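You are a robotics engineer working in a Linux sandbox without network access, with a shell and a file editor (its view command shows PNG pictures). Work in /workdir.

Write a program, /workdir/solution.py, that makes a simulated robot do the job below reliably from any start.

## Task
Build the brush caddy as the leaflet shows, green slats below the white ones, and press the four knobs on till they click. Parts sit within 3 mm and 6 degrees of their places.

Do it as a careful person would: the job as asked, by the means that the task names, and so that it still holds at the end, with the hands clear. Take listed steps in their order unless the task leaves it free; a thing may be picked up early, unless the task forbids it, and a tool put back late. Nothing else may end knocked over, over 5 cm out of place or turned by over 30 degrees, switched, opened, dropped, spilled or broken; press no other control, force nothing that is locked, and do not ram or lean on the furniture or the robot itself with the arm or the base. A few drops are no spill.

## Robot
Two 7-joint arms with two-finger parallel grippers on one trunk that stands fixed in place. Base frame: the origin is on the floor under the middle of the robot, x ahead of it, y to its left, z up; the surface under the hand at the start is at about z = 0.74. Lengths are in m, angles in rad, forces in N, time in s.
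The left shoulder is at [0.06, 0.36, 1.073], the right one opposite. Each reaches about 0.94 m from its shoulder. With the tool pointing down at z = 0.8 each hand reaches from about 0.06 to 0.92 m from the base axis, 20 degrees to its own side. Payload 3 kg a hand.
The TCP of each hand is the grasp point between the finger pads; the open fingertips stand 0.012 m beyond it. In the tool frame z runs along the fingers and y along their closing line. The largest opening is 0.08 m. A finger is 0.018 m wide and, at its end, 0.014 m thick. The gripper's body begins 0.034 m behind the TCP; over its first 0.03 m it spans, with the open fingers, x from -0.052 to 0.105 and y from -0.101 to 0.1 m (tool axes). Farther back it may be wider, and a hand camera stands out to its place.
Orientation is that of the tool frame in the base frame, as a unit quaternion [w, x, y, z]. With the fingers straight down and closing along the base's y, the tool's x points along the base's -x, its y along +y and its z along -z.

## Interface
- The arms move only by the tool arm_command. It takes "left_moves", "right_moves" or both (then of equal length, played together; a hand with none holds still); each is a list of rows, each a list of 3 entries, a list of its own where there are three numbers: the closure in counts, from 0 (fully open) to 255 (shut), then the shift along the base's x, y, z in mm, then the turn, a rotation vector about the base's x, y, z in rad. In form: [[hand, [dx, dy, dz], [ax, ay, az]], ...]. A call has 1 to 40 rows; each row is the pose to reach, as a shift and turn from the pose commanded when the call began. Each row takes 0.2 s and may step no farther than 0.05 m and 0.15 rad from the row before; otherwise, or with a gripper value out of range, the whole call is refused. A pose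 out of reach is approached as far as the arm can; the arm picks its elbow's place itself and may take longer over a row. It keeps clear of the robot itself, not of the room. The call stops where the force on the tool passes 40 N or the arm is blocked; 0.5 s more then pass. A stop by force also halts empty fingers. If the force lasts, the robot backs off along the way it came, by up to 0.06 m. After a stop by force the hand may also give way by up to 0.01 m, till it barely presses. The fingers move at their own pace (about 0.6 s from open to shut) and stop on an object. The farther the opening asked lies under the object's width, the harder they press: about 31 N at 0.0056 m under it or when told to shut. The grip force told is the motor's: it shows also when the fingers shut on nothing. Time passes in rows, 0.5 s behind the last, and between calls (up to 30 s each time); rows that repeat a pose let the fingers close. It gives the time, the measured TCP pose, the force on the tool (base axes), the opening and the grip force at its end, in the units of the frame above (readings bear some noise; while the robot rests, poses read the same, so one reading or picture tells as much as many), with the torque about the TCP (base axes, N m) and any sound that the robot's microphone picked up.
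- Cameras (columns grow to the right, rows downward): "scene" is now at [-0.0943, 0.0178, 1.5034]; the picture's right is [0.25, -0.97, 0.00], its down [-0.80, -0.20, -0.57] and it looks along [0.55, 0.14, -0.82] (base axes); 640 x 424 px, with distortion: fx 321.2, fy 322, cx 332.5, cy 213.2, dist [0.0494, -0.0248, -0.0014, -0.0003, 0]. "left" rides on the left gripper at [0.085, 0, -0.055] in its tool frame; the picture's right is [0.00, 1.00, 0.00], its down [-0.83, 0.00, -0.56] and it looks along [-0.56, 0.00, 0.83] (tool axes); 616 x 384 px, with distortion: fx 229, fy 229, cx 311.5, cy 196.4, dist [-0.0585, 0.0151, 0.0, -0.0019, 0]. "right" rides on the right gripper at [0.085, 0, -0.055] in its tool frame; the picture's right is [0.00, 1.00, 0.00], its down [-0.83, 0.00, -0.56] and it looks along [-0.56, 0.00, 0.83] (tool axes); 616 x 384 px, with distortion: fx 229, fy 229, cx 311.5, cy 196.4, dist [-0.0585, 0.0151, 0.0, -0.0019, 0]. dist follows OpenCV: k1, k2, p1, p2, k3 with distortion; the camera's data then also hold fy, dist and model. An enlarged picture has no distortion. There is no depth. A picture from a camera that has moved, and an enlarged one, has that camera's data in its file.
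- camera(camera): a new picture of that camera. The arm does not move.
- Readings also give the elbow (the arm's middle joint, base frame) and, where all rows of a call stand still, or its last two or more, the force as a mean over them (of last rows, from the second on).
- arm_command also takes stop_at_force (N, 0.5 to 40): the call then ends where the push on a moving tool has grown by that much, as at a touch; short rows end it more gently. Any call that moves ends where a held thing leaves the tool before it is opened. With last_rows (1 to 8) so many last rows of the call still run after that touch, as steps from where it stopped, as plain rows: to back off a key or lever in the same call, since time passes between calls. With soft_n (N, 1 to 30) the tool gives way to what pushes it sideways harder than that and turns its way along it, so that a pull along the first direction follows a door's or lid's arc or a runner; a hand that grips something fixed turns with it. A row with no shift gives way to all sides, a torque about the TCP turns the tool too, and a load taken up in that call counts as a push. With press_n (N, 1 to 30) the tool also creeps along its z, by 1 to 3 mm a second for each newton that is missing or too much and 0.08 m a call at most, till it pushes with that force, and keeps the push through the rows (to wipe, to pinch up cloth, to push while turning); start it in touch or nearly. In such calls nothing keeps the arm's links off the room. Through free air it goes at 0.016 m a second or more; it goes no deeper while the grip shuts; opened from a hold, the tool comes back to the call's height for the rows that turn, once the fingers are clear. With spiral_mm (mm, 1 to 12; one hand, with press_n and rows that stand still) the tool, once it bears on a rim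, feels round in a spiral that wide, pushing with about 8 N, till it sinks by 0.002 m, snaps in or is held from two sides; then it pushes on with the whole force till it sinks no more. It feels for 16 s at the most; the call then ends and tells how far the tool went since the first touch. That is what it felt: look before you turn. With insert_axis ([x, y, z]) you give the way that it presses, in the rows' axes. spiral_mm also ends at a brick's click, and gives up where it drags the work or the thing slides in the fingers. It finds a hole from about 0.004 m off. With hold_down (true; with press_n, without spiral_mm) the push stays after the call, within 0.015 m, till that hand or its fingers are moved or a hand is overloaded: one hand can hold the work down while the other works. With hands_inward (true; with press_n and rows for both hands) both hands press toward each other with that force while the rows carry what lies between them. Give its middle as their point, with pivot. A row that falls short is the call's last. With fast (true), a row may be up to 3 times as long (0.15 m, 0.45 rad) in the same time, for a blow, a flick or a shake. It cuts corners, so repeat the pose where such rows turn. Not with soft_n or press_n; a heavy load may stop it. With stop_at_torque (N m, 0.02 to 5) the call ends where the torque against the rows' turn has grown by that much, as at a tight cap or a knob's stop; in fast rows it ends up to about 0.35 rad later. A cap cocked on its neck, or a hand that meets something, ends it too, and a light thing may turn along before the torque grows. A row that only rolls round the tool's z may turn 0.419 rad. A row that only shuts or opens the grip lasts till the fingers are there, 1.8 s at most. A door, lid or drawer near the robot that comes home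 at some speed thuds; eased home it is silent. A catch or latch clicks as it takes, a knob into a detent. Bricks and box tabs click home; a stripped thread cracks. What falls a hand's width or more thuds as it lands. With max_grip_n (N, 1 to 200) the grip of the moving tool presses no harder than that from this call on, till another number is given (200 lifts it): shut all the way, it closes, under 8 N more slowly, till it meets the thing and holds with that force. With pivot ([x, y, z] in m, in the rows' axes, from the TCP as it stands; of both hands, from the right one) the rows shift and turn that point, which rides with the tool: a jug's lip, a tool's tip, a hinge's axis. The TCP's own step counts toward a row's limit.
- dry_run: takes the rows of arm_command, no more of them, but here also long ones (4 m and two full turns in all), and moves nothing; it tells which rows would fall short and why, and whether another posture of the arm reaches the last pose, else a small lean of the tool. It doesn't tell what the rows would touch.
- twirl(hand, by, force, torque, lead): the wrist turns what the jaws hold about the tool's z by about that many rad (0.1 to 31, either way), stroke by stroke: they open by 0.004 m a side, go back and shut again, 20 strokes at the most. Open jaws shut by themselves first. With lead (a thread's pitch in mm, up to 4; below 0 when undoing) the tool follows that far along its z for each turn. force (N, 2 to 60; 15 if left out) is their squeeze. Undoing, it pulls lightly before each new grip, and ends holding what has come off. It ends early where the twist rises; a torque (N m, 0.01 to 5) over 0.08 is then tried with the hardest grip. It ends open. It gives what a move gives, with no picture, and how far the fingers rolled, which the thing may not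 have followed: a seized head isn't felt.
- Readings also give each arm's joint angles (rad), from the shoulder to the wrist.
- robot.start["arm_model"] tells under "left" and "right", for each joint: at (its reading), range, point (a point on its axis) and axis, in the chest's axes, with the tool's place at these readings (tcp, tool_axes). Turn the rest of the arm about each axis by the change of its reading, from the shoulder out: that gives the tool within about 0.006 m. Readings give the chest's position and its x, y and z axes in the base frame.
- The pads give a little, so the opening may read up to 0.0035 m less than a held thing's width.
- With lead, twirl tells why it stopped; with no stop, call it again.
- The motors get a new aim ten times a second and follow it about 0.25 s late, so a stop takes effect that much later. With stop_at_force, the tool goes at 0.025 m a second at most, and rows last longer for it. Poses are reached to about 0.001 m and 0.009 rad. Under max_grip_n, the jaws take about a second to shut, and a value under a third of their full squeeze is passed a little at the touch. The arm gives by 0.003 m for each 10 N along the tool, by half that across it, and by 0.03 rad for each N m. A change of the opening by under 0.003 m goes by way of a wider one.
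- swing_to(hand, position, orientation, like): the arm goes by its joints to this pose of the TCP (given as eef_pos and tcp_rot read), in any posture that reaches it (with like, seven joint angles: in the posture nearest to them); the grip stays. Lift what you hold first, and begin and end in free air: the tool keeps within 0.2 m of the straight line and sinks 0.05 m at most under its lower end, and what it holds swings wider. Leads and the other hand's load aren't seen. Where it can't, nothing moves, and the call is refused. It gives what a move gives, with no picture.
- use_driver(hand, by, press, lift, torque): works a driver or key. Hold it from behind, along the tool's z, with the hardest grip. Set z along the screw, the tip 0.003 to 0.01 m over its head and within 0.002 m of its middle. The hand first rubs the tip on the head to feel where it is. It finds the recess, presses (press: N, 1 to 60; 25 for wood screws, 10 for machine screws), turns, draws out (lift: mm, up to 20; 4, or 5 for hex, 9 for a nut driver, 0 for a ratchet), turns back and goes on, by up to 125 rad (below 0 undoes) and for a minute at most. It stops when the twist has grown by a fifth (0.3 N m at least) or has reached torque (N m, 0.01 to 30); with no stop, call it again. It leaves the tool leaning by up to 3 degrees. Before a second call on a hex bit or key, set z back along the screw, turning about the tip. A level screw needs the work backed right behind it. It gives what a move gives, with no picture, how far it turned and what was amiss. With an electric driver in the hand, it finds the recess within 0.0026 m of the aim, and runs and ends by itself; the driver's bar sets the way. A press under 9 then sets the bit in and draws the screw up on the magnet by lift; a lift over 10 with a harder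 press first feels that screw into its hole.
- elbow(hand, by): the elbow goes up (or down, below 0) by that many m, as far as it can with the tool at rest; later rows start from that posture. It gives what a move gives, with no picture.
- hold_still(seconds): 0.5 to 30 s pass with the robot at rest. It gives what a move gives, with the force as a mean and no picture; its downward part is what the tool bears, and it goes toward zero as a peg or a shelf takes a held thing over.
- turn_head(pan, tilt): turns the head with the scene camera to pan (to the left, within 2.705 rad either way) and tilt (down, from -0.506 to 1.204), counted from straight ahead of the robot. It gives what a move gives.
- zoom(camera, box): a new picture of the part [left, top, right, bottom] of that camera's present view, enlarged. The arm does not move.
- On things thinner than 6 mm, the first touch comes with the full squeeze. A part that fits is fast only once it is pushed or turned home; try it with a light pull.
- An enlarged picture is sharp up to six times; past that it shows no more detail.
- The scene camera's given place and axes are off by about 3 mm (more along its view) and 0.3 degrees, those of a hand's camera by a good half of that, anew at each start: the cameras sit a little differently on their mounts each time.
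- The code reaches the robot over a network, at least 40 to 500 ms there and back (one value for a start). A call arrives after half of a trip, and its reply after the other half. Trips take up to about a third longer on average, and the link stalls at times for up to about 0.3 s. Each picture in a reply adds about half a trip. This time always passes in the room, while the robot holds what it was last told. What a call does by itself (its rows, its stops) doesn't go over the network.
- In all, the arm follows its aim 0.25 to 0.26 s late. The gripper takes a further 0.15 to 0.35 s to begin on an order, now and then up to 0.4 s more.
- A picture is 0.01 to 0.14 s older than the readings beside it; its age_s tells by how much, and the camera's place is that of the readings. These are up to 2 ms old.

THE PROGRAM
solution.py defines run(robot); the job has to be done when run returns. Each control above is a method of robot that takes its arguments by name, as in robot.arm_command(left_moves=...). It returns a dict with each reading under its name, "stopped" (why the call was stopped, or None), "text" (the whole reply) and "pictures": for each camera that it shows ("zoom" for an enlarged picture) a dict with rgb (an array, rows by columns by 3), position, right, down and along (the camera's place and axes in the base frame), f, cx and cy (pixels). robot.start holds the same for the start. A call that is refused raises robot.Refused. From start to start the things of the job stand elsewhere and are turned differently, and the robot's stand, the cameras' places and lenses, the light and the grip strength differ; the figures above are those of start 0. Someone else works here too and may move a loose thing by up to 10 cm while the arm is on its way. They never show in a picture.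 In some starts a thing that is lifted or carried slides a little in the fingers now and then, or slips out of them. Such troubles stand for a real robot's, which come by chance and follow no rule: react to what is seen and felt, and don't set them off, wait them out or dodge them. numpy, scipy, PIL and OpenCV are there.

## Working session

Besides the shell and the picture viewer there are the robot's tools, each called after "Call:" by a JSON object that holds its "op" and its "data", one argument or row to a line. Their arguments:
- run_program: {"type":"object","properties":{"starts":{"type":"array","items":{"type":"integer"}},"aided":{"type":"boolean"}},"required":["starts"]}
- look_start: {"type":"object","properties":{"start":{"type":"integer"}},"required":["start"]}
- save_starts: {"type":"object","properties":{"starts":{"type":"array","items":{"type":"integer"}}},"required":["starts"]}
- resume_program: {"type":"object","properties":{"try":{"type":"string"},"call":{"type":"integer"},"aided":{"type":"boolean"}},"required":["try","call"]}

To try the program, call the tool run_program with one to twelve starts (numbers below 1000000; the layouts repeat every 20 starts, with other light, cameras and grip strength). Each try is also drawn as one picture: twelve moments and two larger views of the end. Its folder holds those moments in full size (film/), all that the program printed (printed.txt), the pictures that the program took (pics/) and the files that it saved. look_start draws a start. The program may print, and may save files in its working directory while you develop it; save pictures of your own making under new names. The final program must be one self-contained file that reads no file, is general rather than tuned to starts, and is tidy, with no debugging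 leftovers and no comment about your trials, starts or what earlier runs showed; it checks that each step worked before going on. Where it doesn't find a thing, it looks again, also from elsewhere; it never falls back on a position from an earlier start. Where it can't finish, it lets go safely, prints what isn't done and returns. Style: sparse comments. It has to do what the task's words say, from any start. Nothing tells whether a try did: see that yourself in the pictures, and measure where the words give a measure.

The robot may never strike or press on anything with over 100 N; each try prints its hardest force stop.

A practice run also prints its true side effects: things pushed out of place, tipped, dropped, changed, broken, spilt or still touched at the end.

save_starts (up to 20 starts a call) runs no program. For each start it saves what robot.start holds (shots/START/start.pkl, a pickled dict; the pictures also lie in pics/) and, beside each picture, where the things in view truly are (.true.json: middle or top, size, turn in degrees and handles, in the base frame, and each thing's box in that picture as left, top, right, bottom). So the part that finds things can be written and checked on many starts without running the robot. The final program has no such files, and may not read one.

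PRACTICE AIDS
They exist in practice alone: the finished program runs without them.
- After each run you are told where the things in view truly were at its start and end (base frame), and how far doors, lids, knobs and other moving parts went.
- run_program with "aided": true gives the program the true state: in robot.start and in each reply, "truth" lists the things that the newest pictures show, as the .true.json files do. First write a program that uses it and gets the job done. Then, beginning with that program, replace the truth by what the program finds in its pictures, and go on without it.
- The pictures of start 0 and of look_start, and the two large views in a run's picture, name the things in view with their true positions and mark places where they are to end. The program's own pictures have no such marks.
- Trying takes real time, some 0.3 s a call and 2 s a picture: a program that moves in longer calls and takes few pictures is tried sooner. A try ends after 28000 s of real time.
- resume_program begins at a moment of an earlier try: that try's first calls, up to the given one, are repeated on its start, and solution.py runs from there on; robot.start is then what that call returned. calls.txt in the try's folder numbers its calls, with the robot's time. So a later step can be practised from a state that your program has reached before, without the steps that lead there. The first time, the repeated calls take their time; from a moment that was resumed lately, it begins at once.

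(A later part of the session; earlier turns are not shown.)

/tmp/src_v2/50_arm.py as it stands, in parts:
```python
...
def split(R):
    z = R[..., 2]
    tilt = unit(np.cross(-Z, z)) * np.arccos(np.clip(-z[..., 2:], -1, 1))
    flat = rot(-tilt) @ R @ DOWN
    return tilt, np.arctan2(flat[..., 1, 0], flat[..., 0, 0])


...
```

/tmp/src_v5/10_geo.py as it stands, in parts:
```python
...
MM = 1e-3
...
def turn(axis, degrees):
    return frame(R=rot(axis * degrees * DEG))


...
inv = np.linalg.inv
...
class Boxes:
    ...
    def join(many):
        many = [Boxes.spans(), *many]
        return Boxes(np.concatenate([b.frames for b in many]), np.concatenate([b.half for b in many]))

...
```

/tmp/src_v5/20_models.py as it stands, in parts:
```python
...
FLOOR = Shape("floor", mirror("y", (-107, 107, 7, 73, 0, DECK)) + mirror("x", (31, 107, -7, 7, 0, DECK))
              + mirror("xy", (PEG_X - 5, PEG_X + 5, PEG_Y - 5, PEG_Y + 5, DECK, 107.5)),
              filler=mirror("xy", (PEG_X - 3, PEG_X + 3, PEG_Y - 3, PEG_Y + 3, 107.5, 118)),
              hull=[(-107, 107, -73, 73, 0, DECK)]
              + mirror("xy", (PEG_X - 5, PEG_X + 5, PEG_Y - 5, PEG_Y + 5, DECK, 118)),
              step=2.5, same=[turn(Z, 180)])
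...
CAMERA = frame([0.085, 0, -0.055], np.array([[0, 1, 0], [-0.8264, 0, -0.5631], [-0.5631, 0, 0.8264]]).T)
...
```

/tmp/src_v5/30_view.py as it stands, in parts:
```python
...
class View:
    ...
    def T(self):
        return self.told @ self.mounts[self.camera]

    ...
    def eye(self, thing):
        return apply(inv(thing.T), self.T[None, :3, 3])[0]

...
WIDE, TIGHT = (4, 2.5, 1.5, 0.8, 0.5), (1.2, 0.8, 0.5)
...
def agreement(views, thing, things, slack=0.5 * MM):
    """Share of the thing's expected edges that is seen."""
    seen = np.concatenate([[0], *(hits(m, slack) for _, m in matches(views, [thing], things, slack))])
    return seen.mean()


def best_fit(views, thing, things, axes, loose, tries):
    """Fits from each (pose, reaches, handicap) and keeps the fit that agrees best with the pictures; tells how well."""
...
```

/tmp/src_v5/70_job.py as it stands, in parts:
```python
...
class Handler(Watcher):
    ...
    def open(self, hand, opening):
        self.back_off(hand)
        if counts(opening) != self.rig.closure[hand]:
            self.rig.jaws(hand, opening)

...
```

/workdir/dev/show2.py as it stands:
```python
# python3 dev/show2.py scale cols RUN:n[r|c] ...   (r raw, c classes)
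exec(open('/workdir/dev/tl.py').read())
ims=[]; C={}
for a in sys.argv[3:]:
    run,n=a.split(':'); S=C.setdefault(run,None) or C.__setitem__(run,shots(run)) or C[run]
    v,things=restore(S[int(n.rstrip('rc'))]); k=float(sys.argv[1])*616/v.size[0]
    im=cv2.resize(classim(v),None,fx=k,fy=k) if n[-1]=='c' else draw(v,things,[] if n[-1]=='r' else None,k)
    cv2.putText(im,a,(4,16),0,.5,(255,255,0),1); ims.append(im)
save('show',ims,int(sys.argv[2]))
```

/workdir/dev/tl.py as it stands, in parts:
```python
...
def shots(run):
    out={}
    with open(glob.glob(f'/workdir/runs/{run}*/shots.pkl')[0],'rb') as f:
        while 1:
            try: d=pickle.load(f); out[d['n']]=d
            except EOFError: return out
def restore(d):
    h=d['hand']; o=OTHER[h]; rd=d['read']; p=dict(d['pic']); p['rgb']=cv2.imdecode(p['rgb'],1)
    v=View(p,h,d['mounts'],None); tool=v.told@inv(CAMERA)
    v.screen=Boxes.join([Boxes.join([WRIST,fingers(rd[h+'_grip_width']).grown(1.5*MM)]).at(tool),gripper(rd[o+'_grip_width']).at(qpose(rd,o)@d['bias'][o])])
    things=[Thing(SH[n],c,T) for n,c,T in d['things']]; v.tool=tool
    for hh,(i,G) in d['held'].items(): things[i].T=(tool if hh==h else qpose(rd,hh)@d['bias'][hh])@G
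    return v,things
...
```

View /workdir/pics/show.png

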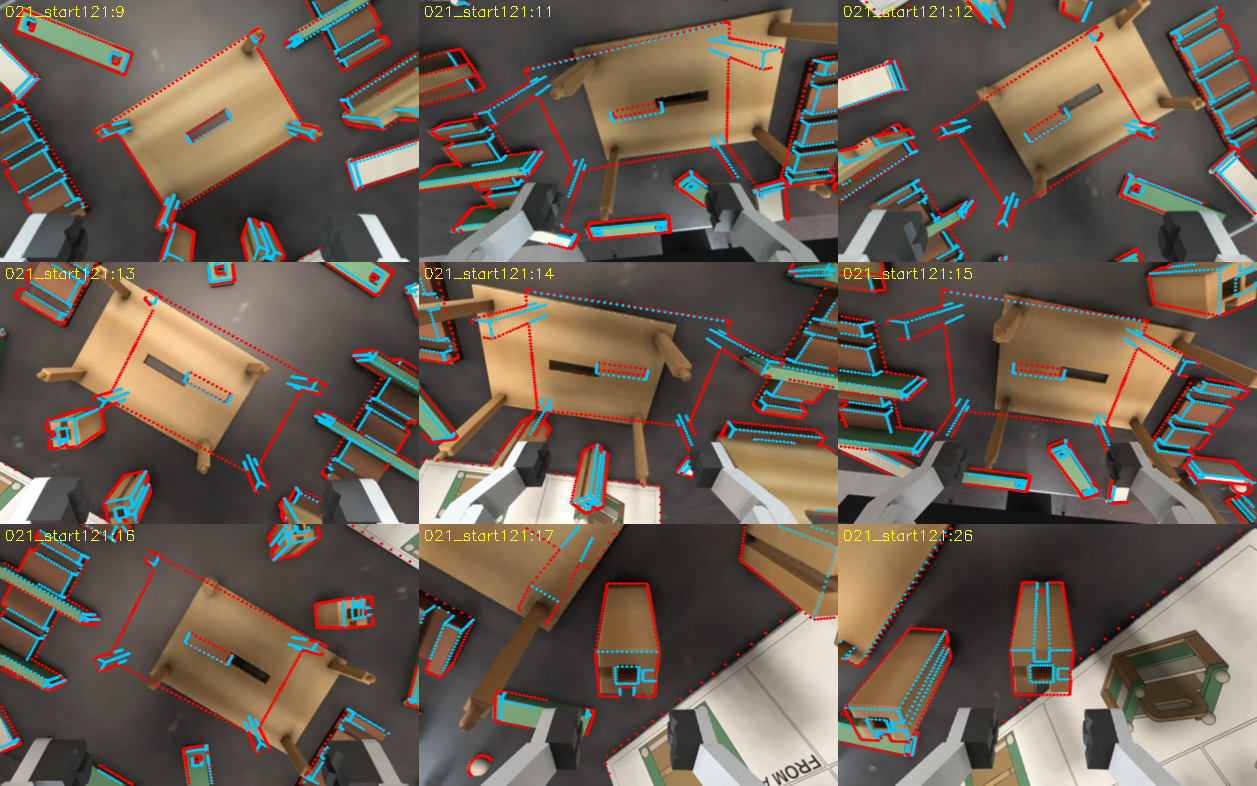

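```bash
cd /workdir; awk '$1>1235 && $1<1460' runs/021_start120/log.txt | cut -c1-170 | grep -v 'caddy d\|beside'
```

```text
 1236.3 c675 p151   aimed 0 d[-0.3  0.  -0.2] r[-0.3  0.   0. ]
 1236.3 c676 p151    > arm_command {'soft_n': 30, 'stop_at_force': 3} row 15 (left hand): the force on the tool changed by as much as  | None [[0.2, -0.1, 0.3]]
 1239.8 c676 p151   down 9.72 of 3.00 [ 0.2 -0.1  0.3] [-0.01 -0.02  0.03] 
 1242.3 c677 p151   wiggled 7.18 [ 0.8 -0.4 -0.1] 
 1243.8 c678 p151   down 2.92 of 3.00 [ 0.4 -0.9 -0.9] [0.04 0.01 0.04] 
 1248.8 c682 p152   seated d[ 0.  -0.   0.4] r[ 0. -0. -0.] 0.91
 1248.8 c682 p152 DRAG top rail [0.27 0.38 0.75] None
 1248.8 c682 p152 SHIFT top rail [0.27 0.38 0.75] 1000000.00
 1248.8 c682 p152 DRAG top rail [0.27 0.38 0.75] None
 1248.8 c682 p152 TROUBLE there is no way to take a top rail 
 1281.5 c683 p152   swing left [0.28 0.56 1.12] off 0.72 0.26 dq 0.02
 1283.6 c684 p152   swing left [0.45 0.39 1.09] off 0.99 0.29 dq 0.00
 1287.9 c687 p153   swing left [0.71 0.39 1.09] off 0.37 0.36 dq 0.01
 1290.8 c690 p154   swing left [0.67 0.11 1.09] off 1.71 0.19 dq 0.02
 1295.0 c693 p155   swing left [0.45 0.11 1.09] off 1.69 0.17 dq 0.10
 1299.2 c696 p156   swing left [0.28 0.56 1.12] off 1.08 0.25 dq 0.02
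 1302.0 c697 p156   swing right [ 0.45 -0.39  1.09] off 1.46 0.35 dq 0.01
 1306.2 c700 p157   swing right [ 0.71 -0.39  1.09] off 1.49 0.22 dq 0.02
 1309.3 c703 p158   swing right [ 0.67 -0.11  1.09] off 1.02 0.37 dq 0.01
 1314.1 c706 p159   swing right [ 0.45 -0.11  1.09] off 1.00 0.37 dq 0.09
 1315.3 c708 p160   missing []
 1315.3 c708 p160 DRAG top rail [0.28 0.38 0.75] (8.378554256473095, [('left', array([0.3 , 0.37]))])
 1321.6 c709 p160   swing right [ 0.28 -0.56  1.12] off 0.88 0.27 dq 0.02
 1325.0 c711 p160   swing left [0.28 0.38 0.84] off 0.98 0.09 dq 0.06
 1326.2 c713 p161   spot top rail 0.90 0.98 d[ 0.9 -2.2  0. ] r[-0.   0.  -0.2]
 1330.6 c715 p161    > arm_command {'soft_n': 30, 'stop_at_force': 3} row 5 (left hand): the force on the tool changed by as much as w | None [[0.4, 0.0, 1.2]]
 1333.5 c716 p161   stroke 4 None [-0.9 -0.5  9. ] d[-0.2  0.3 -0. ] r[-0.   0.1 -0.1]
 1336.2 c719 p162   dragged 0.95 d[1.2 2.9 0. ] r[ 0.  -0.  -1.7]
 1337.8 c721 p162    > arm_command {'soft_n': 30, 'stop_at_force': 3} row 5 (left hand): the force on the tool changed by as much as w | None [[0.5, -1.1, 1.0]]
 1340.4 c722 p162   stroke 1 None [-0.3 -0.3  7. ] d[ 0.3 -0.2  0.3] r[-0.3  0.1  0.1]
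 1343.0 c725 p163   dragged 0.95 d[0.7 1.7 0. ] r[ 0.  -0.  -1.1]
 1347.0 c726 p163 PLAN top rail [0.29 0.38 0.75] 15.80 ['r350']
 1349.5 c727 p163   swing left [0.28 0.56 1.12] off 1.04 0.46 dq 0.02
 1354.5 c729 p163   swing right [ 0.45 -0.05  1.1 ] off 0.83 0.21 dq 0.05
 1354.5 c729 p163   REFUSED right [0.29 0.34 0.93] 3
 1356.3 c730 p163   REFUSED right [0.29 0.34 0.93] 2
 1358.4 c731 p163   REFUSED right [0.29 0.34 0.93] 1
 1360.4 c732 p163   REFUSED right [0.29 0.34 0.93] 0
 1363.6 c733 p163   swing right [0.29 0.34 0.93] off 1.60 0.31 dq 0.87
 1363.6 c733 p163   REFUSED right [0.29 0.34 0.8 ] 3
 1363.6 c733 p163   REFUSED right [0.26 0.33 0.83] 2
 1363.6 c733 p163   REFUSED right [0.27 0.33 0.87] 1
 1363.6 c733 p163   REFUSED right [0.28 0.33 0.9 ] 0
 1366.7 c734 p163   REFUSED right [0.27 0.33 0.87] 0
 1369.4 c735 p163   REFUSED right [0.26 0.33 0.83] 1
 1369.4 c735 p163   REFUSED right [0.19 0.32 0.8 ] 0
 1370.8 c736 p163   REFUSED right [0.26 0.33 0.83] 0
 1372.1 c737 p163   REFUSED right [0.29 0.34 0.8 ] 2
 1372.1 c737 p163   REFUSED right [0.16 0.3  0.73] 1
 1372.1 c737 p163   REFUSED right [0.17 0.32 0.79] 0
 1373.7 c738 p163   REFUSED right [0.16 0.3  0.73] 0
 1374.9 c739 p163   REFUSED right [0.29 0.34 0.8 ] 1
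 1374.9 c739 p163   REFUSED right [0.16 0.3  0.73] 0
 1376.3 c740 p163   REFUSED right [0.29 0.34 0.8 ] 0
 1380.8 c742 p163   swing right [0.29 0.34 0.8 ] off 169.01 11.90 dq 1.50
 1380.8 c742 p163 TROUBLE the right hand did not get through 
 1385.3 c743 p163   swing right [ 0.5 -0.4  1.1] off 1.06 0.17 dq 0.00
 1387.2 c744 p163   swing right [ 0.28 -0.56  1.12] off 0.57 0.48 dq 0.02
 1389.9 c745 p163   swing left [0.41 0.38 1.09] off 1.84 0.31 dq 0.00
 1393.9 c748 p164   swing left [0.67 0.38 1.09] off 1.61 0.30 dq 0.01
 1397.0 c751 p165   swing left [0.67 0.1  1.09] off 1.38 0.14 dq 0.00
 1401.9 c754 p166   swing left [0.41 0.1  1.09] off 1.71 0.31 dq 0.00
 1406.4 c757 p167   swing left [0.28 0.56 1.12] off 1.60 0.36 dq 0.02
 1408.5 c758 p167   swing right [ 0.41 -0.38  1.09] off 0.64 0.23 dq 0.00
 1412.7 c761 p168   swing right [ 0.67 -0.38  1.09] off 0.54 0.20 dq 0.01
 1416.4 c764 p169   swing right [ 0.67 -0.1   1.09] off 1.52 0.15 dq 0.01
 1421.4 c767 p170   swing right [ 0.41 -0.1   1.09] off 1.14 0.39 dq 0.10
 1422.5 c769 p171   missing []
 1422.5 c769 p171 DRAG top rail [0.29 0.37 0.75] (6.056450880151062, [('left', array([0.3 , 0.37]))])
 1428.7 c770 p171   swing right [ 0.28 -0.56  1.12] off 1.08 0.30 dq 0.02
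 1431.0 c771 p171   swing left [0.29 0.37 0.85] off 1.41 0.17 dq 0.07
 1432.1 c773 p172   spot top rail 0.85 0.98 d[ 1.1 -2.6  0. ] r[ 0.   0.  -0.3]
 1436.9 c775 p172    > arm_command {'soft_n': 30, 'stop_at_force': 3} row 5 (left hand): the force on the tool changed by as much as w | None [[0.3, 0.0, 1.5]]
 1439.6 c776 p172   stroke 2 None [-1.3  1.6  5.5] d[-0.2  0.7  0. ] r[ 0.2  0.1 -0.2]
 1442.2 c779 p173   dragged 0.96 d[3.7 1.1 0. ] r[ 0. -0.  0.]
 1443.8 c781 p173    > arm_command {'soft_n': 30, 'stop_at_force': 3} row 4 (left hand): the force on the tool changed by as much as w | None [[-0.2, -0.2, -0.6]]
 1446.1 c782 p173   stroke 1 None [-0.3 -0.3  0.9] d[ 0.   0.4 -0.1] r[ 0.1  0.  -0.1]
 1448.8 c785 p174   dragged 0.97 d[2.1 0.6 0. ] r[ 0.   0.  -0.1]
 1452.9 c786 p174 PLAN top rail [0.3  0.37 0.75] 16.15 ['r635']
 1455.4 c787 p174   swing left [0.28 0.56 1.12] off 1.80 0.20 dq 0.02
 1459.5 c788 p174   swing right [ 0.45 -0.05  1.1 ] off 1.05 0.36 dq 0.03
 1459.5 c788 p174   REFUSED right [0.29 0.33 0.84] 3
```

```bash
cd /workdir; awk '$1>1135 && $1<1180' runs/021_start115/log.txt | cut -c1-170; echo; awk '$1>1075 && $1<1160' runs/021_start118/log.txt | cut -c1-190; grep -h calibrated runs/02[01]_*/log.txt runs/019_*/log.txt | cut -c20-150
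```

```text
 1142.4 c653 p137   spot knob 0.78 0.42 d[-2.2 -2.2  0. ] r[-0. -0.  0.]
 1144.5 c655 p137   closed 22.20 [0.2 0.3 0.3] d[-0.4 -0.2  0.2] r[-0.1 -0.1 -0.2]
 1150.5 c656 p137  ON (2.0, ['r0'], array([ 92.,  58., 118.]))
 1151.8 c657 p137   swing right [ 0.59 -0.15  0.89] off 0.91 0.16 dq 0.00
 1153.3 c658 p137   swing right [ 0.38 -0.06  0.94] off 0.72 0.18 dq 0.08
 1154.9 c659 p137   swing right [0.4  0.14 0.94] off 1.08 0.16 dq 0.06
 1156.8 c660 p137   swing right [0.51 0.22 0.9 ] off 0.86 0.32 dq 0.02
 1157.9 c662 p138   caddy d[ 0.8  0.8 -0. ] r[0.  0.  0.3] 0.51 0.96
 1157.9 c662 p138   held 1 d[ 1.5  0.  -1.4] r[ 0. -0. -0.] 0.67 0.81 
 1161.7 c665 p139   caddy d[0.3 0.6 0. ] r[-0.  -0.  -0.3] 0.54 0.88
 1161.7 c665 p139   held 1 d[-0. -0.  0.] r[ 0. -0. -0.] 0.00 0.00 
 1161.7 c665 p139 TROUBLE the knob does not show in the right hand 
 1164.0 c666 p139 SET DOWN knob [0.36 0.15 0.75]
 1166.1 c667 p139   swing right [0.36 0.15 0.96] off 0.91 0.23 dq 0.05
 1167.2 c668 p139   swing right [0.36 0.15 0.83] off 0.40 0.33 dq 0.06
 1171.2 c670 p139    > arm_command {'soft_n': 30, 'stop_at_force': 3} row 5 (right hand): the force on the tool changed by as much as  | None [[0.5, -0.1, -0.1]]
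 1178.7 c673 p139   swing right [0.36 0.15 0.91] off 0.90 0.20 dq 0.05
 1179.9 c674 p139   swing right [0.36 0.03 0.95] off 0.92 0.25 dq 0.05

 1075.8 c571 p125   swing right [ 0.8  -0.27  0.93] off 0.98 0.34 dq 0.01
 1077.2 c572 p125   swing right [ 0.8  -0.27  0.8 ] off 0.81 0.34 dq 0.01
 1078.3 c574 p126   spot knob 0.98 0.86 d[ 1.2 -0.1 -0. ] r[ 0. -0.  0.]
 1084.2 c577 p127   spot knob 0.98 0.61 d[ 0.7  0.2 -0. ] r[ 0. -0.  0.]
 1085.7 c578 p127   closed 23.00 [ 0.4  0.4 -0.1] d[-0.9  0.2  0.2] r[-0.1 -0.  -0.2]
 1087.8 c579 p127  ON (1.2, ['r0'], array([-92., -58., 118.]))
 1089.3 c580 p127   swing right [ 0.8  -0.27  0.85] off 0.66 0.00 dq 0.01
 1092.8 c581 p127   swing right [ 0.67 -0.06  0.89] off 0.71 0.35 dq 0.01
 1094.0 c583 p128   caddy d[ 0.5 -0.6  0. ] r[0.  0.  0.1] 0.61 0.95
 1094.0 c583 p128   held 1 d[-0.   0.1 -0. ] r[-0.  0. -0.] 0.93 0.93 
 1097.3 c586 p129   caddy d[ 0.3  0.1 -0. ] r[ 0.  0. -0.] 0.68 0.96
 1097.3 c586 p129   held 1 d[-0.   0.1 -0. ] r[-0. -0. -0.] 0.93 0.93 
 1099.0 c587 p129   aimed 0 d[-0.4 -0.6  1. ] r[-0.2  0.   0.3]
 1099.0 c588 p129    > arm_command {'soft_n': 30, 'stop_at_force': 3} row 8 (right hand): the force on the tool changed by as much as  | None [[0.4, -0.4, 0.4]]
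 1101.1 c588 p129   down 4.98 of 0.00 [ 0.4 -0.4  0.4] [-0.01  0.    0.01] 
 1101.1 c589 p129    > arm_command {'soft_n': 30, 'stop_at_force': 22}  | snap [[-1.7, -1.0, 2.8]]
 1103.5 c589 p129   pressed -0.92 [-1.7 -1.   2.8] snap
 1105.1 c591 p129    > arm_command {'soft_n': 30, 'stop_at_force': 12} row 3 (right hand): the held thing left the tool; the commanded  | None [[-0.1, -0.7, -0.4]]
 1106.3 c591 p129 TROUBLE the right hand caught on something 
 1112.2 c593 p129   swing right [ 0.28 -0.56  1.12] off 0.89 0.40 dq 0.02
 1114.2 c594 p129   swing left [0.44 0.46 1.09] off 0.94 0.37 dq 0.00
 1118.5 c597 p130   swing left [0.7  0.46 1.09] off 1.35 0.41 dq 0.03
 1122.1 c600 p131   swing left [0.7  0.18 1.09] off 1.11 0.19 dq 0.01
 1127.3 c603 p132   swing left [0.44 0.18 1.09] off 0.66 0.15 dq 0.09
 1131.3 c606 p133   swing left [0.28 0.56 1.12] off 1.09 0.16 dq 0.02
 1133.4 c607 p133   swing right [ 0.44 -0.46  1.09] off 0.74 0.28 dq 0.00
 1137.6 c610 p134   swing right [ 0.7  -0.46  1.09] off 0.61 0.17 dq 0.04
 1140.6 c613 p135   swing right [ 0.7  -0.18  1.09] off 2.16 0.32 dq 0.03
 1145.0 c616 p136   swing right [ 0.44 -0.18  1.09] off 1.36 0.26 dq 0.00
 1146.2 c618 p137   caddy d[7.3 4.5 0. ] r[-0.  -0.  -4.4] 0.30 0.90
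 1146.2 c618 p137   caddy d[-5.3  2.9  0. ] r[-0.   0.   1.4] 0.05 0.18
 1146.2 c618 p137   caddy d[ 7.2 -3.2 -0. ] r[ 0. -0.  4.] 0.06 0.18
 1146.2 c618 p137   caddy d[ 5.  -2.6 -0. ] r[ 0.  -0.   2.6] 0.05 0.18
 1146.2 c618 p137   missing []
 1146.2 c618 p137 PLAN knob [ 0.43 -0.16  0.75] 2.50 ['l3']
ibrated [True, True, True, True, True, True, True, True] d[ 1.1  0.7 -2.9] r[ 0.1 -0.1 -0.2] d[ 0.4 -0.5  1.2] r[0.2 0.1 0. ]
ibrated [True, True, True, True, True, True, True, True] d[-1.2  1.7 -2.9] r[ 0.4 -0.   0. ] d[0.7 0.6 0.6] r[ 0.1 -0.1  0. ]
ibrated [True, True, True, True, True, True, True, True] d[ 0.4  4.1 -1. ] r[ 0.1 -0.1  0. ] d[ 1.5  2.4 -1. ] r[ 0.   0.2 -0.1]
ibrated [True, True, True, True, True, True, True, True] d[0.9 0.2 1.3] r[0.2 0.  0.1] d[ 0.1 -0.6 -1.2] r[0.1 0.1 0.1]
ibrated [True, True, True, True, True, True, True, True] d[ 1.1  1.  -3.7] r[ 0.1  0.2 -0.1] d[-0.2 -1.4 -2.4] r[-0.1 -0.2  0.1]
ibrated [True, True, True, True, True, True, True, True] d[ 1.1  0.7 -1.2] r[ 0.2 -0.  -0. ] d[-0.4  1.  -0.9] r[-0.1  0.  -0.1]
ibrated [True, True, True, True, True, True, True, True] d[1.6 2.1 0.9] r[ 0.3 -0.2 -0.2] d[0.7 0.4 1.7] r[-0.1  0.1  0.2]
ibrated [True, True, True, True, True, True, True, True] d[ 1.7  1.9 -3.6] r[ 0.1 -0.1  0.2] d[ 0.1  1.3 -2.8] r[ 0.  0. -0.]
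ibrated [True, True, True, True, True, True, True, True] d[ 1.   0.4 -1.9] r[0.2 0.1 0.1] d[ 0.8  2.1 -1.2] r[-0.  -0.2  0.1]
ibrated [True, True, True, True, True, True, True, True] d[1.5 0.8 0.5] r[ 0.2 -0.1 -0. ] d[0.6 1.9 2. ] r[0.1 0.  0.1]
ibrated [True, True, True, True, True, True, True, True] d[ 0.2  2.2 -1.5] r[ 0.3 -0.   0. ] d[0.9 0.9 0.3] r[0.1 0.1 0.1]
ibrated [True, True, True, True, True, True, True, True] d[ 0.3  1.6 -3.3] r[ 0.1  0.1 -0.2] d[-1.8  0.2 -1.5] r[ 0.1 -0.   0.1]
ibrated [True, True, True, True, True, True, True, True] d[0.7 0.9 0.4] r[0.1 0.  0.1] d[ 2.   0.8 -1.5] r[ 0.1  0.1 -0.1]
ibrated [True, True, True, True, True, True, True, True] d[0.6 0.5 0.6] r[ 0.   0.1 -0. ] d[-0.7 -1.   4.1] r[0.  0.  0.1]
ibrated [True, True, True, True, True, True, True, True] d[-2.   3.3 -1.1] r[0.2 0.1 0.1] d[ 1.9  1.8 -0.7] r[-0.1  0.1  0. ]
ibrated [True, True, True, True, True, True, True, True] d[ 0.9  0.  -3.3] r[0.  0.1 0. ] d[ 1.2  2.8 -1. ] r[-0.1  0.2  0. ]
ibrated [True, True, True, True, True, True, True, True] d[ 0.4  1.1 -0.8] r[ 0.2  0.  -0.1] d[-0.8 -1.1 -2.7] r[ 0.1  0.  -0.1]
ibrated [True, True, True, True, True, True, True, True] d[ 0.3  0.3 -0.3] r[ 0.2 -0.1  0.1] d[ 0.9  2.2 -0.5] r[ 0.   0.1 -0.1]
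ibrated [True, True, True, True, True, True, True, True] d[-0.6  1.7 -2.9] r[ 0.2 -0.1 -0. ] d[-2.4  1.4 -2.2] r[0.1 0.3 0. ]
ibrated [True, True, True, True, True, True, True, True] d[-1.7  0.5 -4.2] r[-0.1  0.2  0. ] d[ 0.9  0.4 -2.6] r[0.1 0.1 0. ]
ibrated [True, True, True, True, True, True, True, True] d[ 0.7 -0.1 -3.5] r[ 0.1 -0.2  0. ] d[ 2.3 -0.2  1.8] r[ 0.  -0.1  0.3]
ibrated [True, True, True, True, True, True, True, True] d[ 0.3  0.9 -0.7] r[ 0.2 -0.1  0.1] d[-0.4  0.6 -2.2] r[ 0.  -0.1  0.1]
```

```bash
cd /workdir; awk '/^#58[89] |^#59[01] /{p=1} /^#592 /{p=0} p' runs/021_start118/replies.txt | grep -v 'left_\|chest\|head pan\|elbow' | cut -c1-420; tail -5 runs/021_start120/calls.txt | cut -c1-300; awk '$1>1458 && $1<1500' runs/021_start120/log.txt | cut -c1-150 | head -30; python3 dev/show2.py 1 2 021_start115:138 021_start115:139
```

```text
#588 arm_command {'right_moves': 11, 'soft_n': 30, 'stop_at_force': 3}
clock: 1101.1
right_eef_pos: [0.6742, -0.0571, 0.8683]
right_tcp_rot: [0.0, 0.419, 0.908, 0.001]
right_wrist_force: [0.4, -0.4, 0.4]
right_torque: [-0.01, 0.0, 0.01]
right_grip_width: 0.023
right_gripper_force: 23.0
right_joint angles: [0.464, 0.653, -0.007, 1.66, 0.005, 0.827, 1.319]
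right joints allow a turn about the tool's z of: [1.222, -5.411]
stopped in row 8 (right hand): the force on the tool changed by as much as was asked; the commanded pose now lies on the row's line, as far along as the tool got
#589 arm_command {'right_moves': 9, 'soft_n': 30, 'stop_at_force': 22}
clock: 1103.5
right_eef_pos: [0.674, -0.0573, 0.8624]
right_tcp_rot: [0.0, 0.419, 0.908, 0.0]
right_wrist_force: [-1.7, -1.0, 2.8]
right_torque: [-0.02, 0.09, 0.0]
right_grip_width: 0.023
right_gripper_force: 22.6
right_joint angles: [0.464, 0.663, -0.007, 1.66, 0.005, 0.819, 1.319]
right joints allow a turn about the tool's z of: [1.222, -5.411]
heard: snap
#590 arm_command {'right_moves': 1}
clock: 1105.1
right_eef_pos: [0.6744, -0.0567, 0.86]
right_tcp_rot: [-0.001, 0.42, 0.908, -0.001]
right_wrist_force: [-0.2, -0.6, 0.4]
right_mean force: [-0.41, -0.89, 1.21]
right_torque: [0.0, -0.02, 0.01]
right_grip_width: 0.0307
right_gripper_force: 3.8
right_joint angles: [0.464, 0.67, -0.007, 1.653, 0.005, 0.819, 1.321]
right joints allow a turn about the tool's z of: [1.222, -5.411]
#591 arm_command {'right_moves': 9, 'soft_n': 30, 'stop_at_force': 12}
clock: 1106.3
right_eef_pos: [0.6741, -0.0571, 0.8649]
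right_tcp_rot: [0.0, 0.419, 0.908, -0.001]
right_wrist_force: [-0.1, -0.7, -0.4]
right_torque: [0.03, 0.01, 0.02]
right_grip_width: 0.0439
right_gripper_force: 0.1
right_joint angles: [0.466, 0.66, -0.007, 1.656, 0.005, 0.827, 1.319]
right joints allow a turn about the tool's z of: [1.222, -5.411]
stopped in row 3 (right hand): the held thing left the tool; the commanded pose is now the measured one
939 1712.7 s hold_still
940 1712.8 s zoom
941 1715.8 s swing_to
942 1717.5 s swing_to
943 1720.5 s swing_to
 1459.5 c788 p174   swing right [ 0.45 -0.05  1.1 ] off 1.05 0.36 dq 0.03
 1459.5 c788 p174   REFUSED right [0.29 0.33 0.84] 3
 1461.9 c789 p174   REFUSED right [0.29 0.33 0.84] 2
 1463.6 c790 p174   REFUSED right [0.29 0.33 0.84] 1
 1465.0 c791 p174   REFUSED right [0.29 0.33 0.84] 0
 1469.1 c792 p174   swing right [0.29 0.33 0.84] off 0.23 0.02 dq 0.61
 1469.1 c792 p174   REFUSED right [0.29 0.33 0.8 ] 3
 1470.6 c793 p174   REFUSED right [0.29 0.33 0.8 ] 2
 1471.8 c794 p174   REFUSED right [0.29 0.33 0.8 ] 1
 1471.8 c794 p174   REFUSED right [0.29 0.33 0.79] 0
 1474.0 c795 p174   REFUSED right [0.29 0.33 0.8 ] 0
 1476.8 c796 p174   swing right [0.29 0.33 0.8 ] off 0.30 0.02 dq 0.23
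 1478.0 c798 p175   spot top rail 0.96 0.99 d[-1.5  1.1  0. ] r[-0.   0.   0.2]
 1478.0 c798 p175     beside rack d[ 3.5 -1.7  0. ] r[ 0.   0.  -0.3]
 1484.0 c801 p176   spot top rail 0.92 0.99 d[-1.  -0.1  0. ] r[ 0.   0.  -0.2]
 1486.3 c803 p176   closed 28.90 [-0.2 -0.2  0.5] d[-0.  -0.1 -0.5] r[-0.1  0.2  0. ]
 1489.4 c804 p176  ON (2.8, ['r0'], array([-92.,   0., 103.]))
 1491.4 c805 p176   swing right [0.29 0.21 0.93] off 0.75 0.18 dq 0.06
 1492.6 c806 p176   swing right [0.33 0.14 0.93] off 0.67 0.21 dq 0.05
 1493.7 c808 p177   caddy d[1.3 0.2 0. ] r[0. 0. 0.] 0.69 0.94
 1493.7 c808 p177   held 1 d[0.1 0.3 0.2] r[0.  0.1 0. ] 0.97 0.97 
 1499.9 c811 p178   caddy d[-0.  -0.4 -0. ] r[-0.   0.   0.1] 0.61 0.93
 1499.9 c811 p178   held 1 d[0.1 0.2 0.2] r[0.  0.  0.1] 0.97 0.97 
```

View /workdir/pics/show.png

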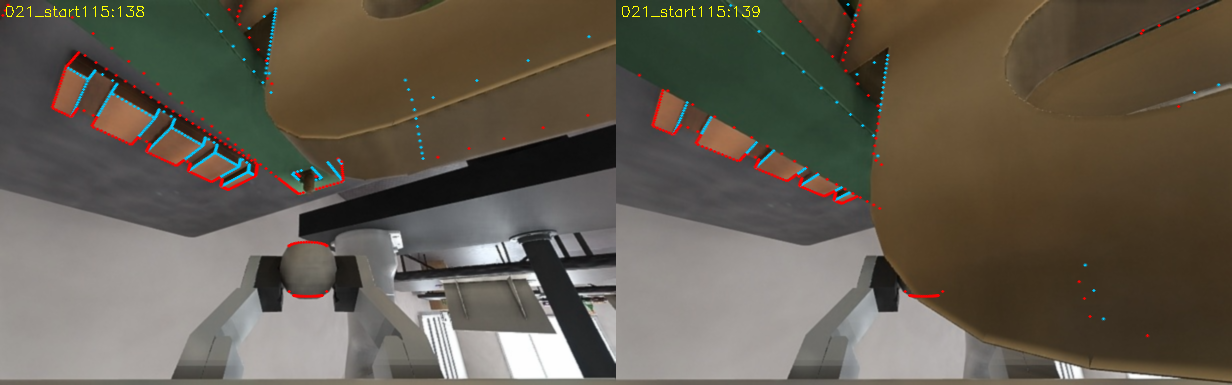

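```bash
cd /workdir; export OMP_NUM_THREADS=1; cat dev/tl.py | head -60; cat > dev/t26.py <<'E'
exec(open('/workdir/dev/tl.py').read())
import re
for d in sorted(glob.glob('runs/019_*')+glob.glob('runs/02[01]_*')):
    run=d[5:]; S=shots(run); log=open(d+'/log.txt').read().splitlines()
    pc=[int(l.split()[2][1:]) for l in log if 'calibrated' in l][0]
    ref=S[pc+1]; o=[]
    for n in range(pc-7,pc+1):
        s=dict(S[n],mounts=ref['mounts'],things=ref['things']); v,things=restore(s)
        fl=[t for t in things if t.shape is FLOOR][0]
        o.append(agreement([v],fl,things))
    p=[]
    for n in [int(l.split()[2][1:]) for l in log if ' seated ' in l][:4]:
        if n+1 not in S: continue
        s=dict(S[n],things=S[n+1]['things']); v,things=restore(s)
        prev=set(i for i in S[n-1]['slots'] if i is not None)
        new=[i for i in S[n+1]['slots'] if i is not None][:4]
        th=min([things[i] for i in new],key=lambda t:np.linalg.norm(t.T[:2,3]-(v.told@inv(CAMERA))[:2,3]))
        home=th.T; r=[]
        for yaw in (0,90,180,270):
            r.append(best_fit([v],th,things,np.eye(3),np.array([1,1,3,10,10,30])*MM,[(home@turn(Z,yaw),TIGHT,0),(home@turn(Z,yaw),WIDE,0)]))
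        p.append(f"{r[0]:.2f}/{max(r[1:])-r[0]:+.2f}")
    print(run,np.round(o,2),' '.join(p))
E
python3 dev/t26.py
```

```text
import glob,pickle,sys,time
for f in sorted(glob.glob('/workdir/src/[1-6]*.py')): exec(compile(open(f).read(),f,'exec'))
np.set_printoptions(precision=2,suppress=True,linewidth=200)
def qpose(rd,h):
    q=rd[h+'_tcp_rot']; return frame(rd[h+'_eef_pos'],Rotation.from_quat(q[1:]+q[:1]).as_matrix())
def loadviews(D):
    mounts={c:np.eye(4) for c in ('left','right','scene')}; out=[]
    for v in D['views']:
        h=v['hand']; rd=v['read']; o=OTHER[h]
        scr=Boxes.join([Boxes.join([WRIST,fingers(rd[h+'_grip_width']).grown(1.5*MM)]).at(qpose(rd,h)) , gripper(rd[o+'_grip_width']).at(qpose(rd,o))])
        V=View(v['pic'],h,mounts,scr); V.tag=v['tag']; out.append(V)
    return out,mounts
def truththings(tr):
    out=[]
    for t in tr:
        n=t['name']; c=np.array(t['centre']); R=turn(Z,t['yaw'])
        sh={'caddy floor':FLOOR,'grooved post':POST,'long slat':LONG,'short slat':SHORT,'handle board':HANDLE,'top rail':RAIL}[n]
        if sh is RAIL: R=R@turn(Z,90)
        if t['tilt']>45: R=R@turn(X,90)
        T=shifted(R,c-R[:3,:3]@sh.middle)
        out.append(Thing(sh,'wood' if sh in(FLOOR,POST,HANDLE) else 'green',T))
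    return out
def draw(view,things,which=None,scale=1,crop=None):
    im=cv2.resize(np.clip(view.image,0,255).astype(np.uint8),None,fx=scale,fy=scale,interpolation=cv2.INTER_CUBIC)
    for t in (which or things):
        P,D,out,ol=view.edges(t,hulls(things,[t]))
        for (u,v),o in zip(view.project(P)[0],ol):
            cv2.circle(im,(int(((u+.5)*scale-.5)*16),int(((v+.5)*scale-.5)*16)),12,(255,0,0) if o else (0,200,255),-1,cv2.LINE_AA,4)
    return im
def save(name,ims,cols=2):
    h=max(i.shape[0] for i in ims); w=max(i.shape[1] for i in ims)
    W=np.zeros((h*((len(ims)+cols-1)//cols),w*cols,3),np.uint8)
    for k,i in enumerate(ims): W[k//cols*h:k//cols*h+i.shape[0],k%cols*w:k%cols*w+i.shape[1]]=i
    cv2.imwrite('/workdir/pics/'+name+'.png',W[:,:,::-1])
def classim(v):
    c=v.colours; return (np.clip(c['green'][...,None]*[0,255,0]+c['wood'][...,None]*[255,120,0]+c['white'][...,None]*[255,255,255],0,255)).astype(np.uint8)
def dims(pairs,ncoef=None):
    # least-squares offset of each model face (folded by sign) from edge misses. pairs: (view, thing, things)
    rows=[];keys={}
    for v,t,th in pairs:
        m=v.match(t,hulls(th,[t]),1.0*MM)
        if not m: continue
        L=apply(inv(t.T),m['P']); g=m['pull']@t.T[:3,:3]; E=t.shape.edges
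        idx=np.linalg.norm(L[:,None]-E[None,:,0],axis=2).argmin(1)
        for i,j in enumerate(idx):
            if m['clear'][i]<.15 or not m['outline'][i]: continue
            r={}
            for n in E[j,2:]:
                k=int(abs(n).argmax()); c=E[j,0,k]*1000
                fold=t.shape is POST or (k==2 and t.shape in (FLOOR,HANDLE,RACK,HOLDER,LEAFLET))
                key=('xyz'[k],round(c if fold else abs(c),1)); r[keys.setdefault(key,len(keys))]=g[i,k]*(1 if fold else np.sign(c))
            rows.append((r,m['miss'][i]*1000))
    A=np.zeros((len(rows),len(keys)));b=np.array([r[1] for r in rows])
    for i,(r,_) in enumerate(rows):
        for k,x in r.items(): A[i,k]=x
    w=np.ones(len(b))
    for it in range(10):
        x=np.linalg.solve(A.T*w@A+.5*np.eye(len(keys)),A.T@(w*b)); w=1/(1+((b-A@x)/.25)**2)
    return ' '.join(f'{k[0]}{k[1]}:{x[i]:+.2f}({(A[:,i]**2).sum():.0f})' for k,i in sorted(keys.items()))
def rec(s): return pickle.load(open([f for f in sorted(glob.glob(f'/workdir/runs/0*_start{s}/data.pkl')) if '011_' not in f][-1],'rb'))
019_start100 [0.91 0.9  0.86 0.88 0.89 0.9  0.78 0.71] 0.87/-0.05 0.97/-0.06 0.92/-0.04 0.94/-0.08
019_start101 [0.86 0.89 0.73 0.84 0.86 0.75 0.89 0.93] 0.93/-0.04 0.91/-0.01 0.87/-0.03
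019_start102 [0.9  0.89 0.84 0.93 0.81 0.85 0.66 0.83] 0.87/-0.09 0.81/-0.13 0.94/-0.01 0.84/+0.04
019_start103 [0.89 0.9  0.82 0.81 0.8  0.9  0.66 0.76] 0.91/-0.08 0.84/-0.02 0.95/-0.05 0.85/-0.05
019_start104 [0.88 0.82 0.91 0.92 0.51 0.86 0.63 0.77] 0.83/-0.00 0.89/-0.10 0.94/-0.02 0.86/-0.05
019_start106 [0.91 0.88 0.71 0.93 0.76 0.89 0.89 0.78] 0.96/-0.02 0.93/-0.05 0.93/-0.05 0.92/-0.08
020_start105 [0.89 0.88 0.87 0.87 0.89 0.8  0.86 0.87] 0.87/-0.05 0.91/-0.07 0.95/-0.01
020_start107 [0.89 0.87 0.87 0.87 0.83 0.86 0.86 0.85] 0.83/-0.05 0.90/-0.10 0.89/-0.12 0.91/-0.10
020_start108 [0.57 0.66 0.87 0.9  0.88 0.9  0.9  0.9 ] 0.90/-0.05 0.90/-0.10 0.93/-0.03 0.91/-0.00
020_start109 [0.85 0.6  0.86 0.85 0.83 0.87 0.9  0.86] 0.87/-0.13 0.87/-0.03 0.86/-0.04 0.97/-0.01
020_start110 [0.92 0.85 0.6  0.88 0.78 0.89 0.9  0.9 ] 0.93/-0.04 0.92/-0.03 0.86/-0.13 0.94/-0.09
020_start111 [0.88 0.84 0.83 0.88 0.84 0.92 0.58 0.82] 0.85/-0.02 0.90/-0.04 0.96/-0.02 0.93/-0.06
020_start112 [0.89 0.91 0.88 0.9  0.69 0.79 0.75 0.79] 0.89/-0.05 0.94/-0.03 0.91/-0.03 0.81/-0.10
020_start113 [0.65 0.92 0.87 0.86 0.87 0.66 0.9  0.85] 0.83/-0.02 0.96/-0.02 0.85/-0.02 0.85/-0.03
021_start114 [0.92 0.85 0.87 0.81 0.86 0.86 0.78 0.86] 0.86/-0.05 0.87/-0.03 0.88/-0.11 0.91/-0.12
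021_start115 [0.91 0.91 0.86 0.91 0.86 0.93 0.9  0.92] 0.99/-0.06 0.99/-0.06 0.92/-0.10 0.96/-0.05
021_start116 [0.89 0.91 0.79 0.9  0.89 0.92 0.89 0.9 ] 0.93/-0.09 0.98/+0.00 0.91/-0.06 0.82/-0.07
021_start117 [0.88 0.76 0.91 0.9  0.92 0.89 0.61 0.7 ] 0.91/-0.02 0.85/-0.12 0.90/-0.03 0.81/-0.09
021_start118 [0.9  0.9  0.92 0.83 0.92 0.89 0.74 0.86] 0.92/-0.02 0.97/-0.04 0.84/+0.01 0.93/-0.01
021_start119 [0.9  0.89 0.71 0.8  0.87 0.83 0.83 0.85] 0.88/-0.12 0.91/-0.04 0.97/-0.02 0.89/-0.09
021_start120 [0.82 0.91 0.85 0.82 0.81 0.84 0.79 0.81] 0.79/-0.03 0.88/-0.01 0.79/-0.08 0.78/-0.04
021_start121 [0.88 0.06 0.1  0.06 0.06 0.12 0.1  0.1 ] 0.72/+0.08 0.86/-0.03 0.88/-0.02 0.92/-0.11
```

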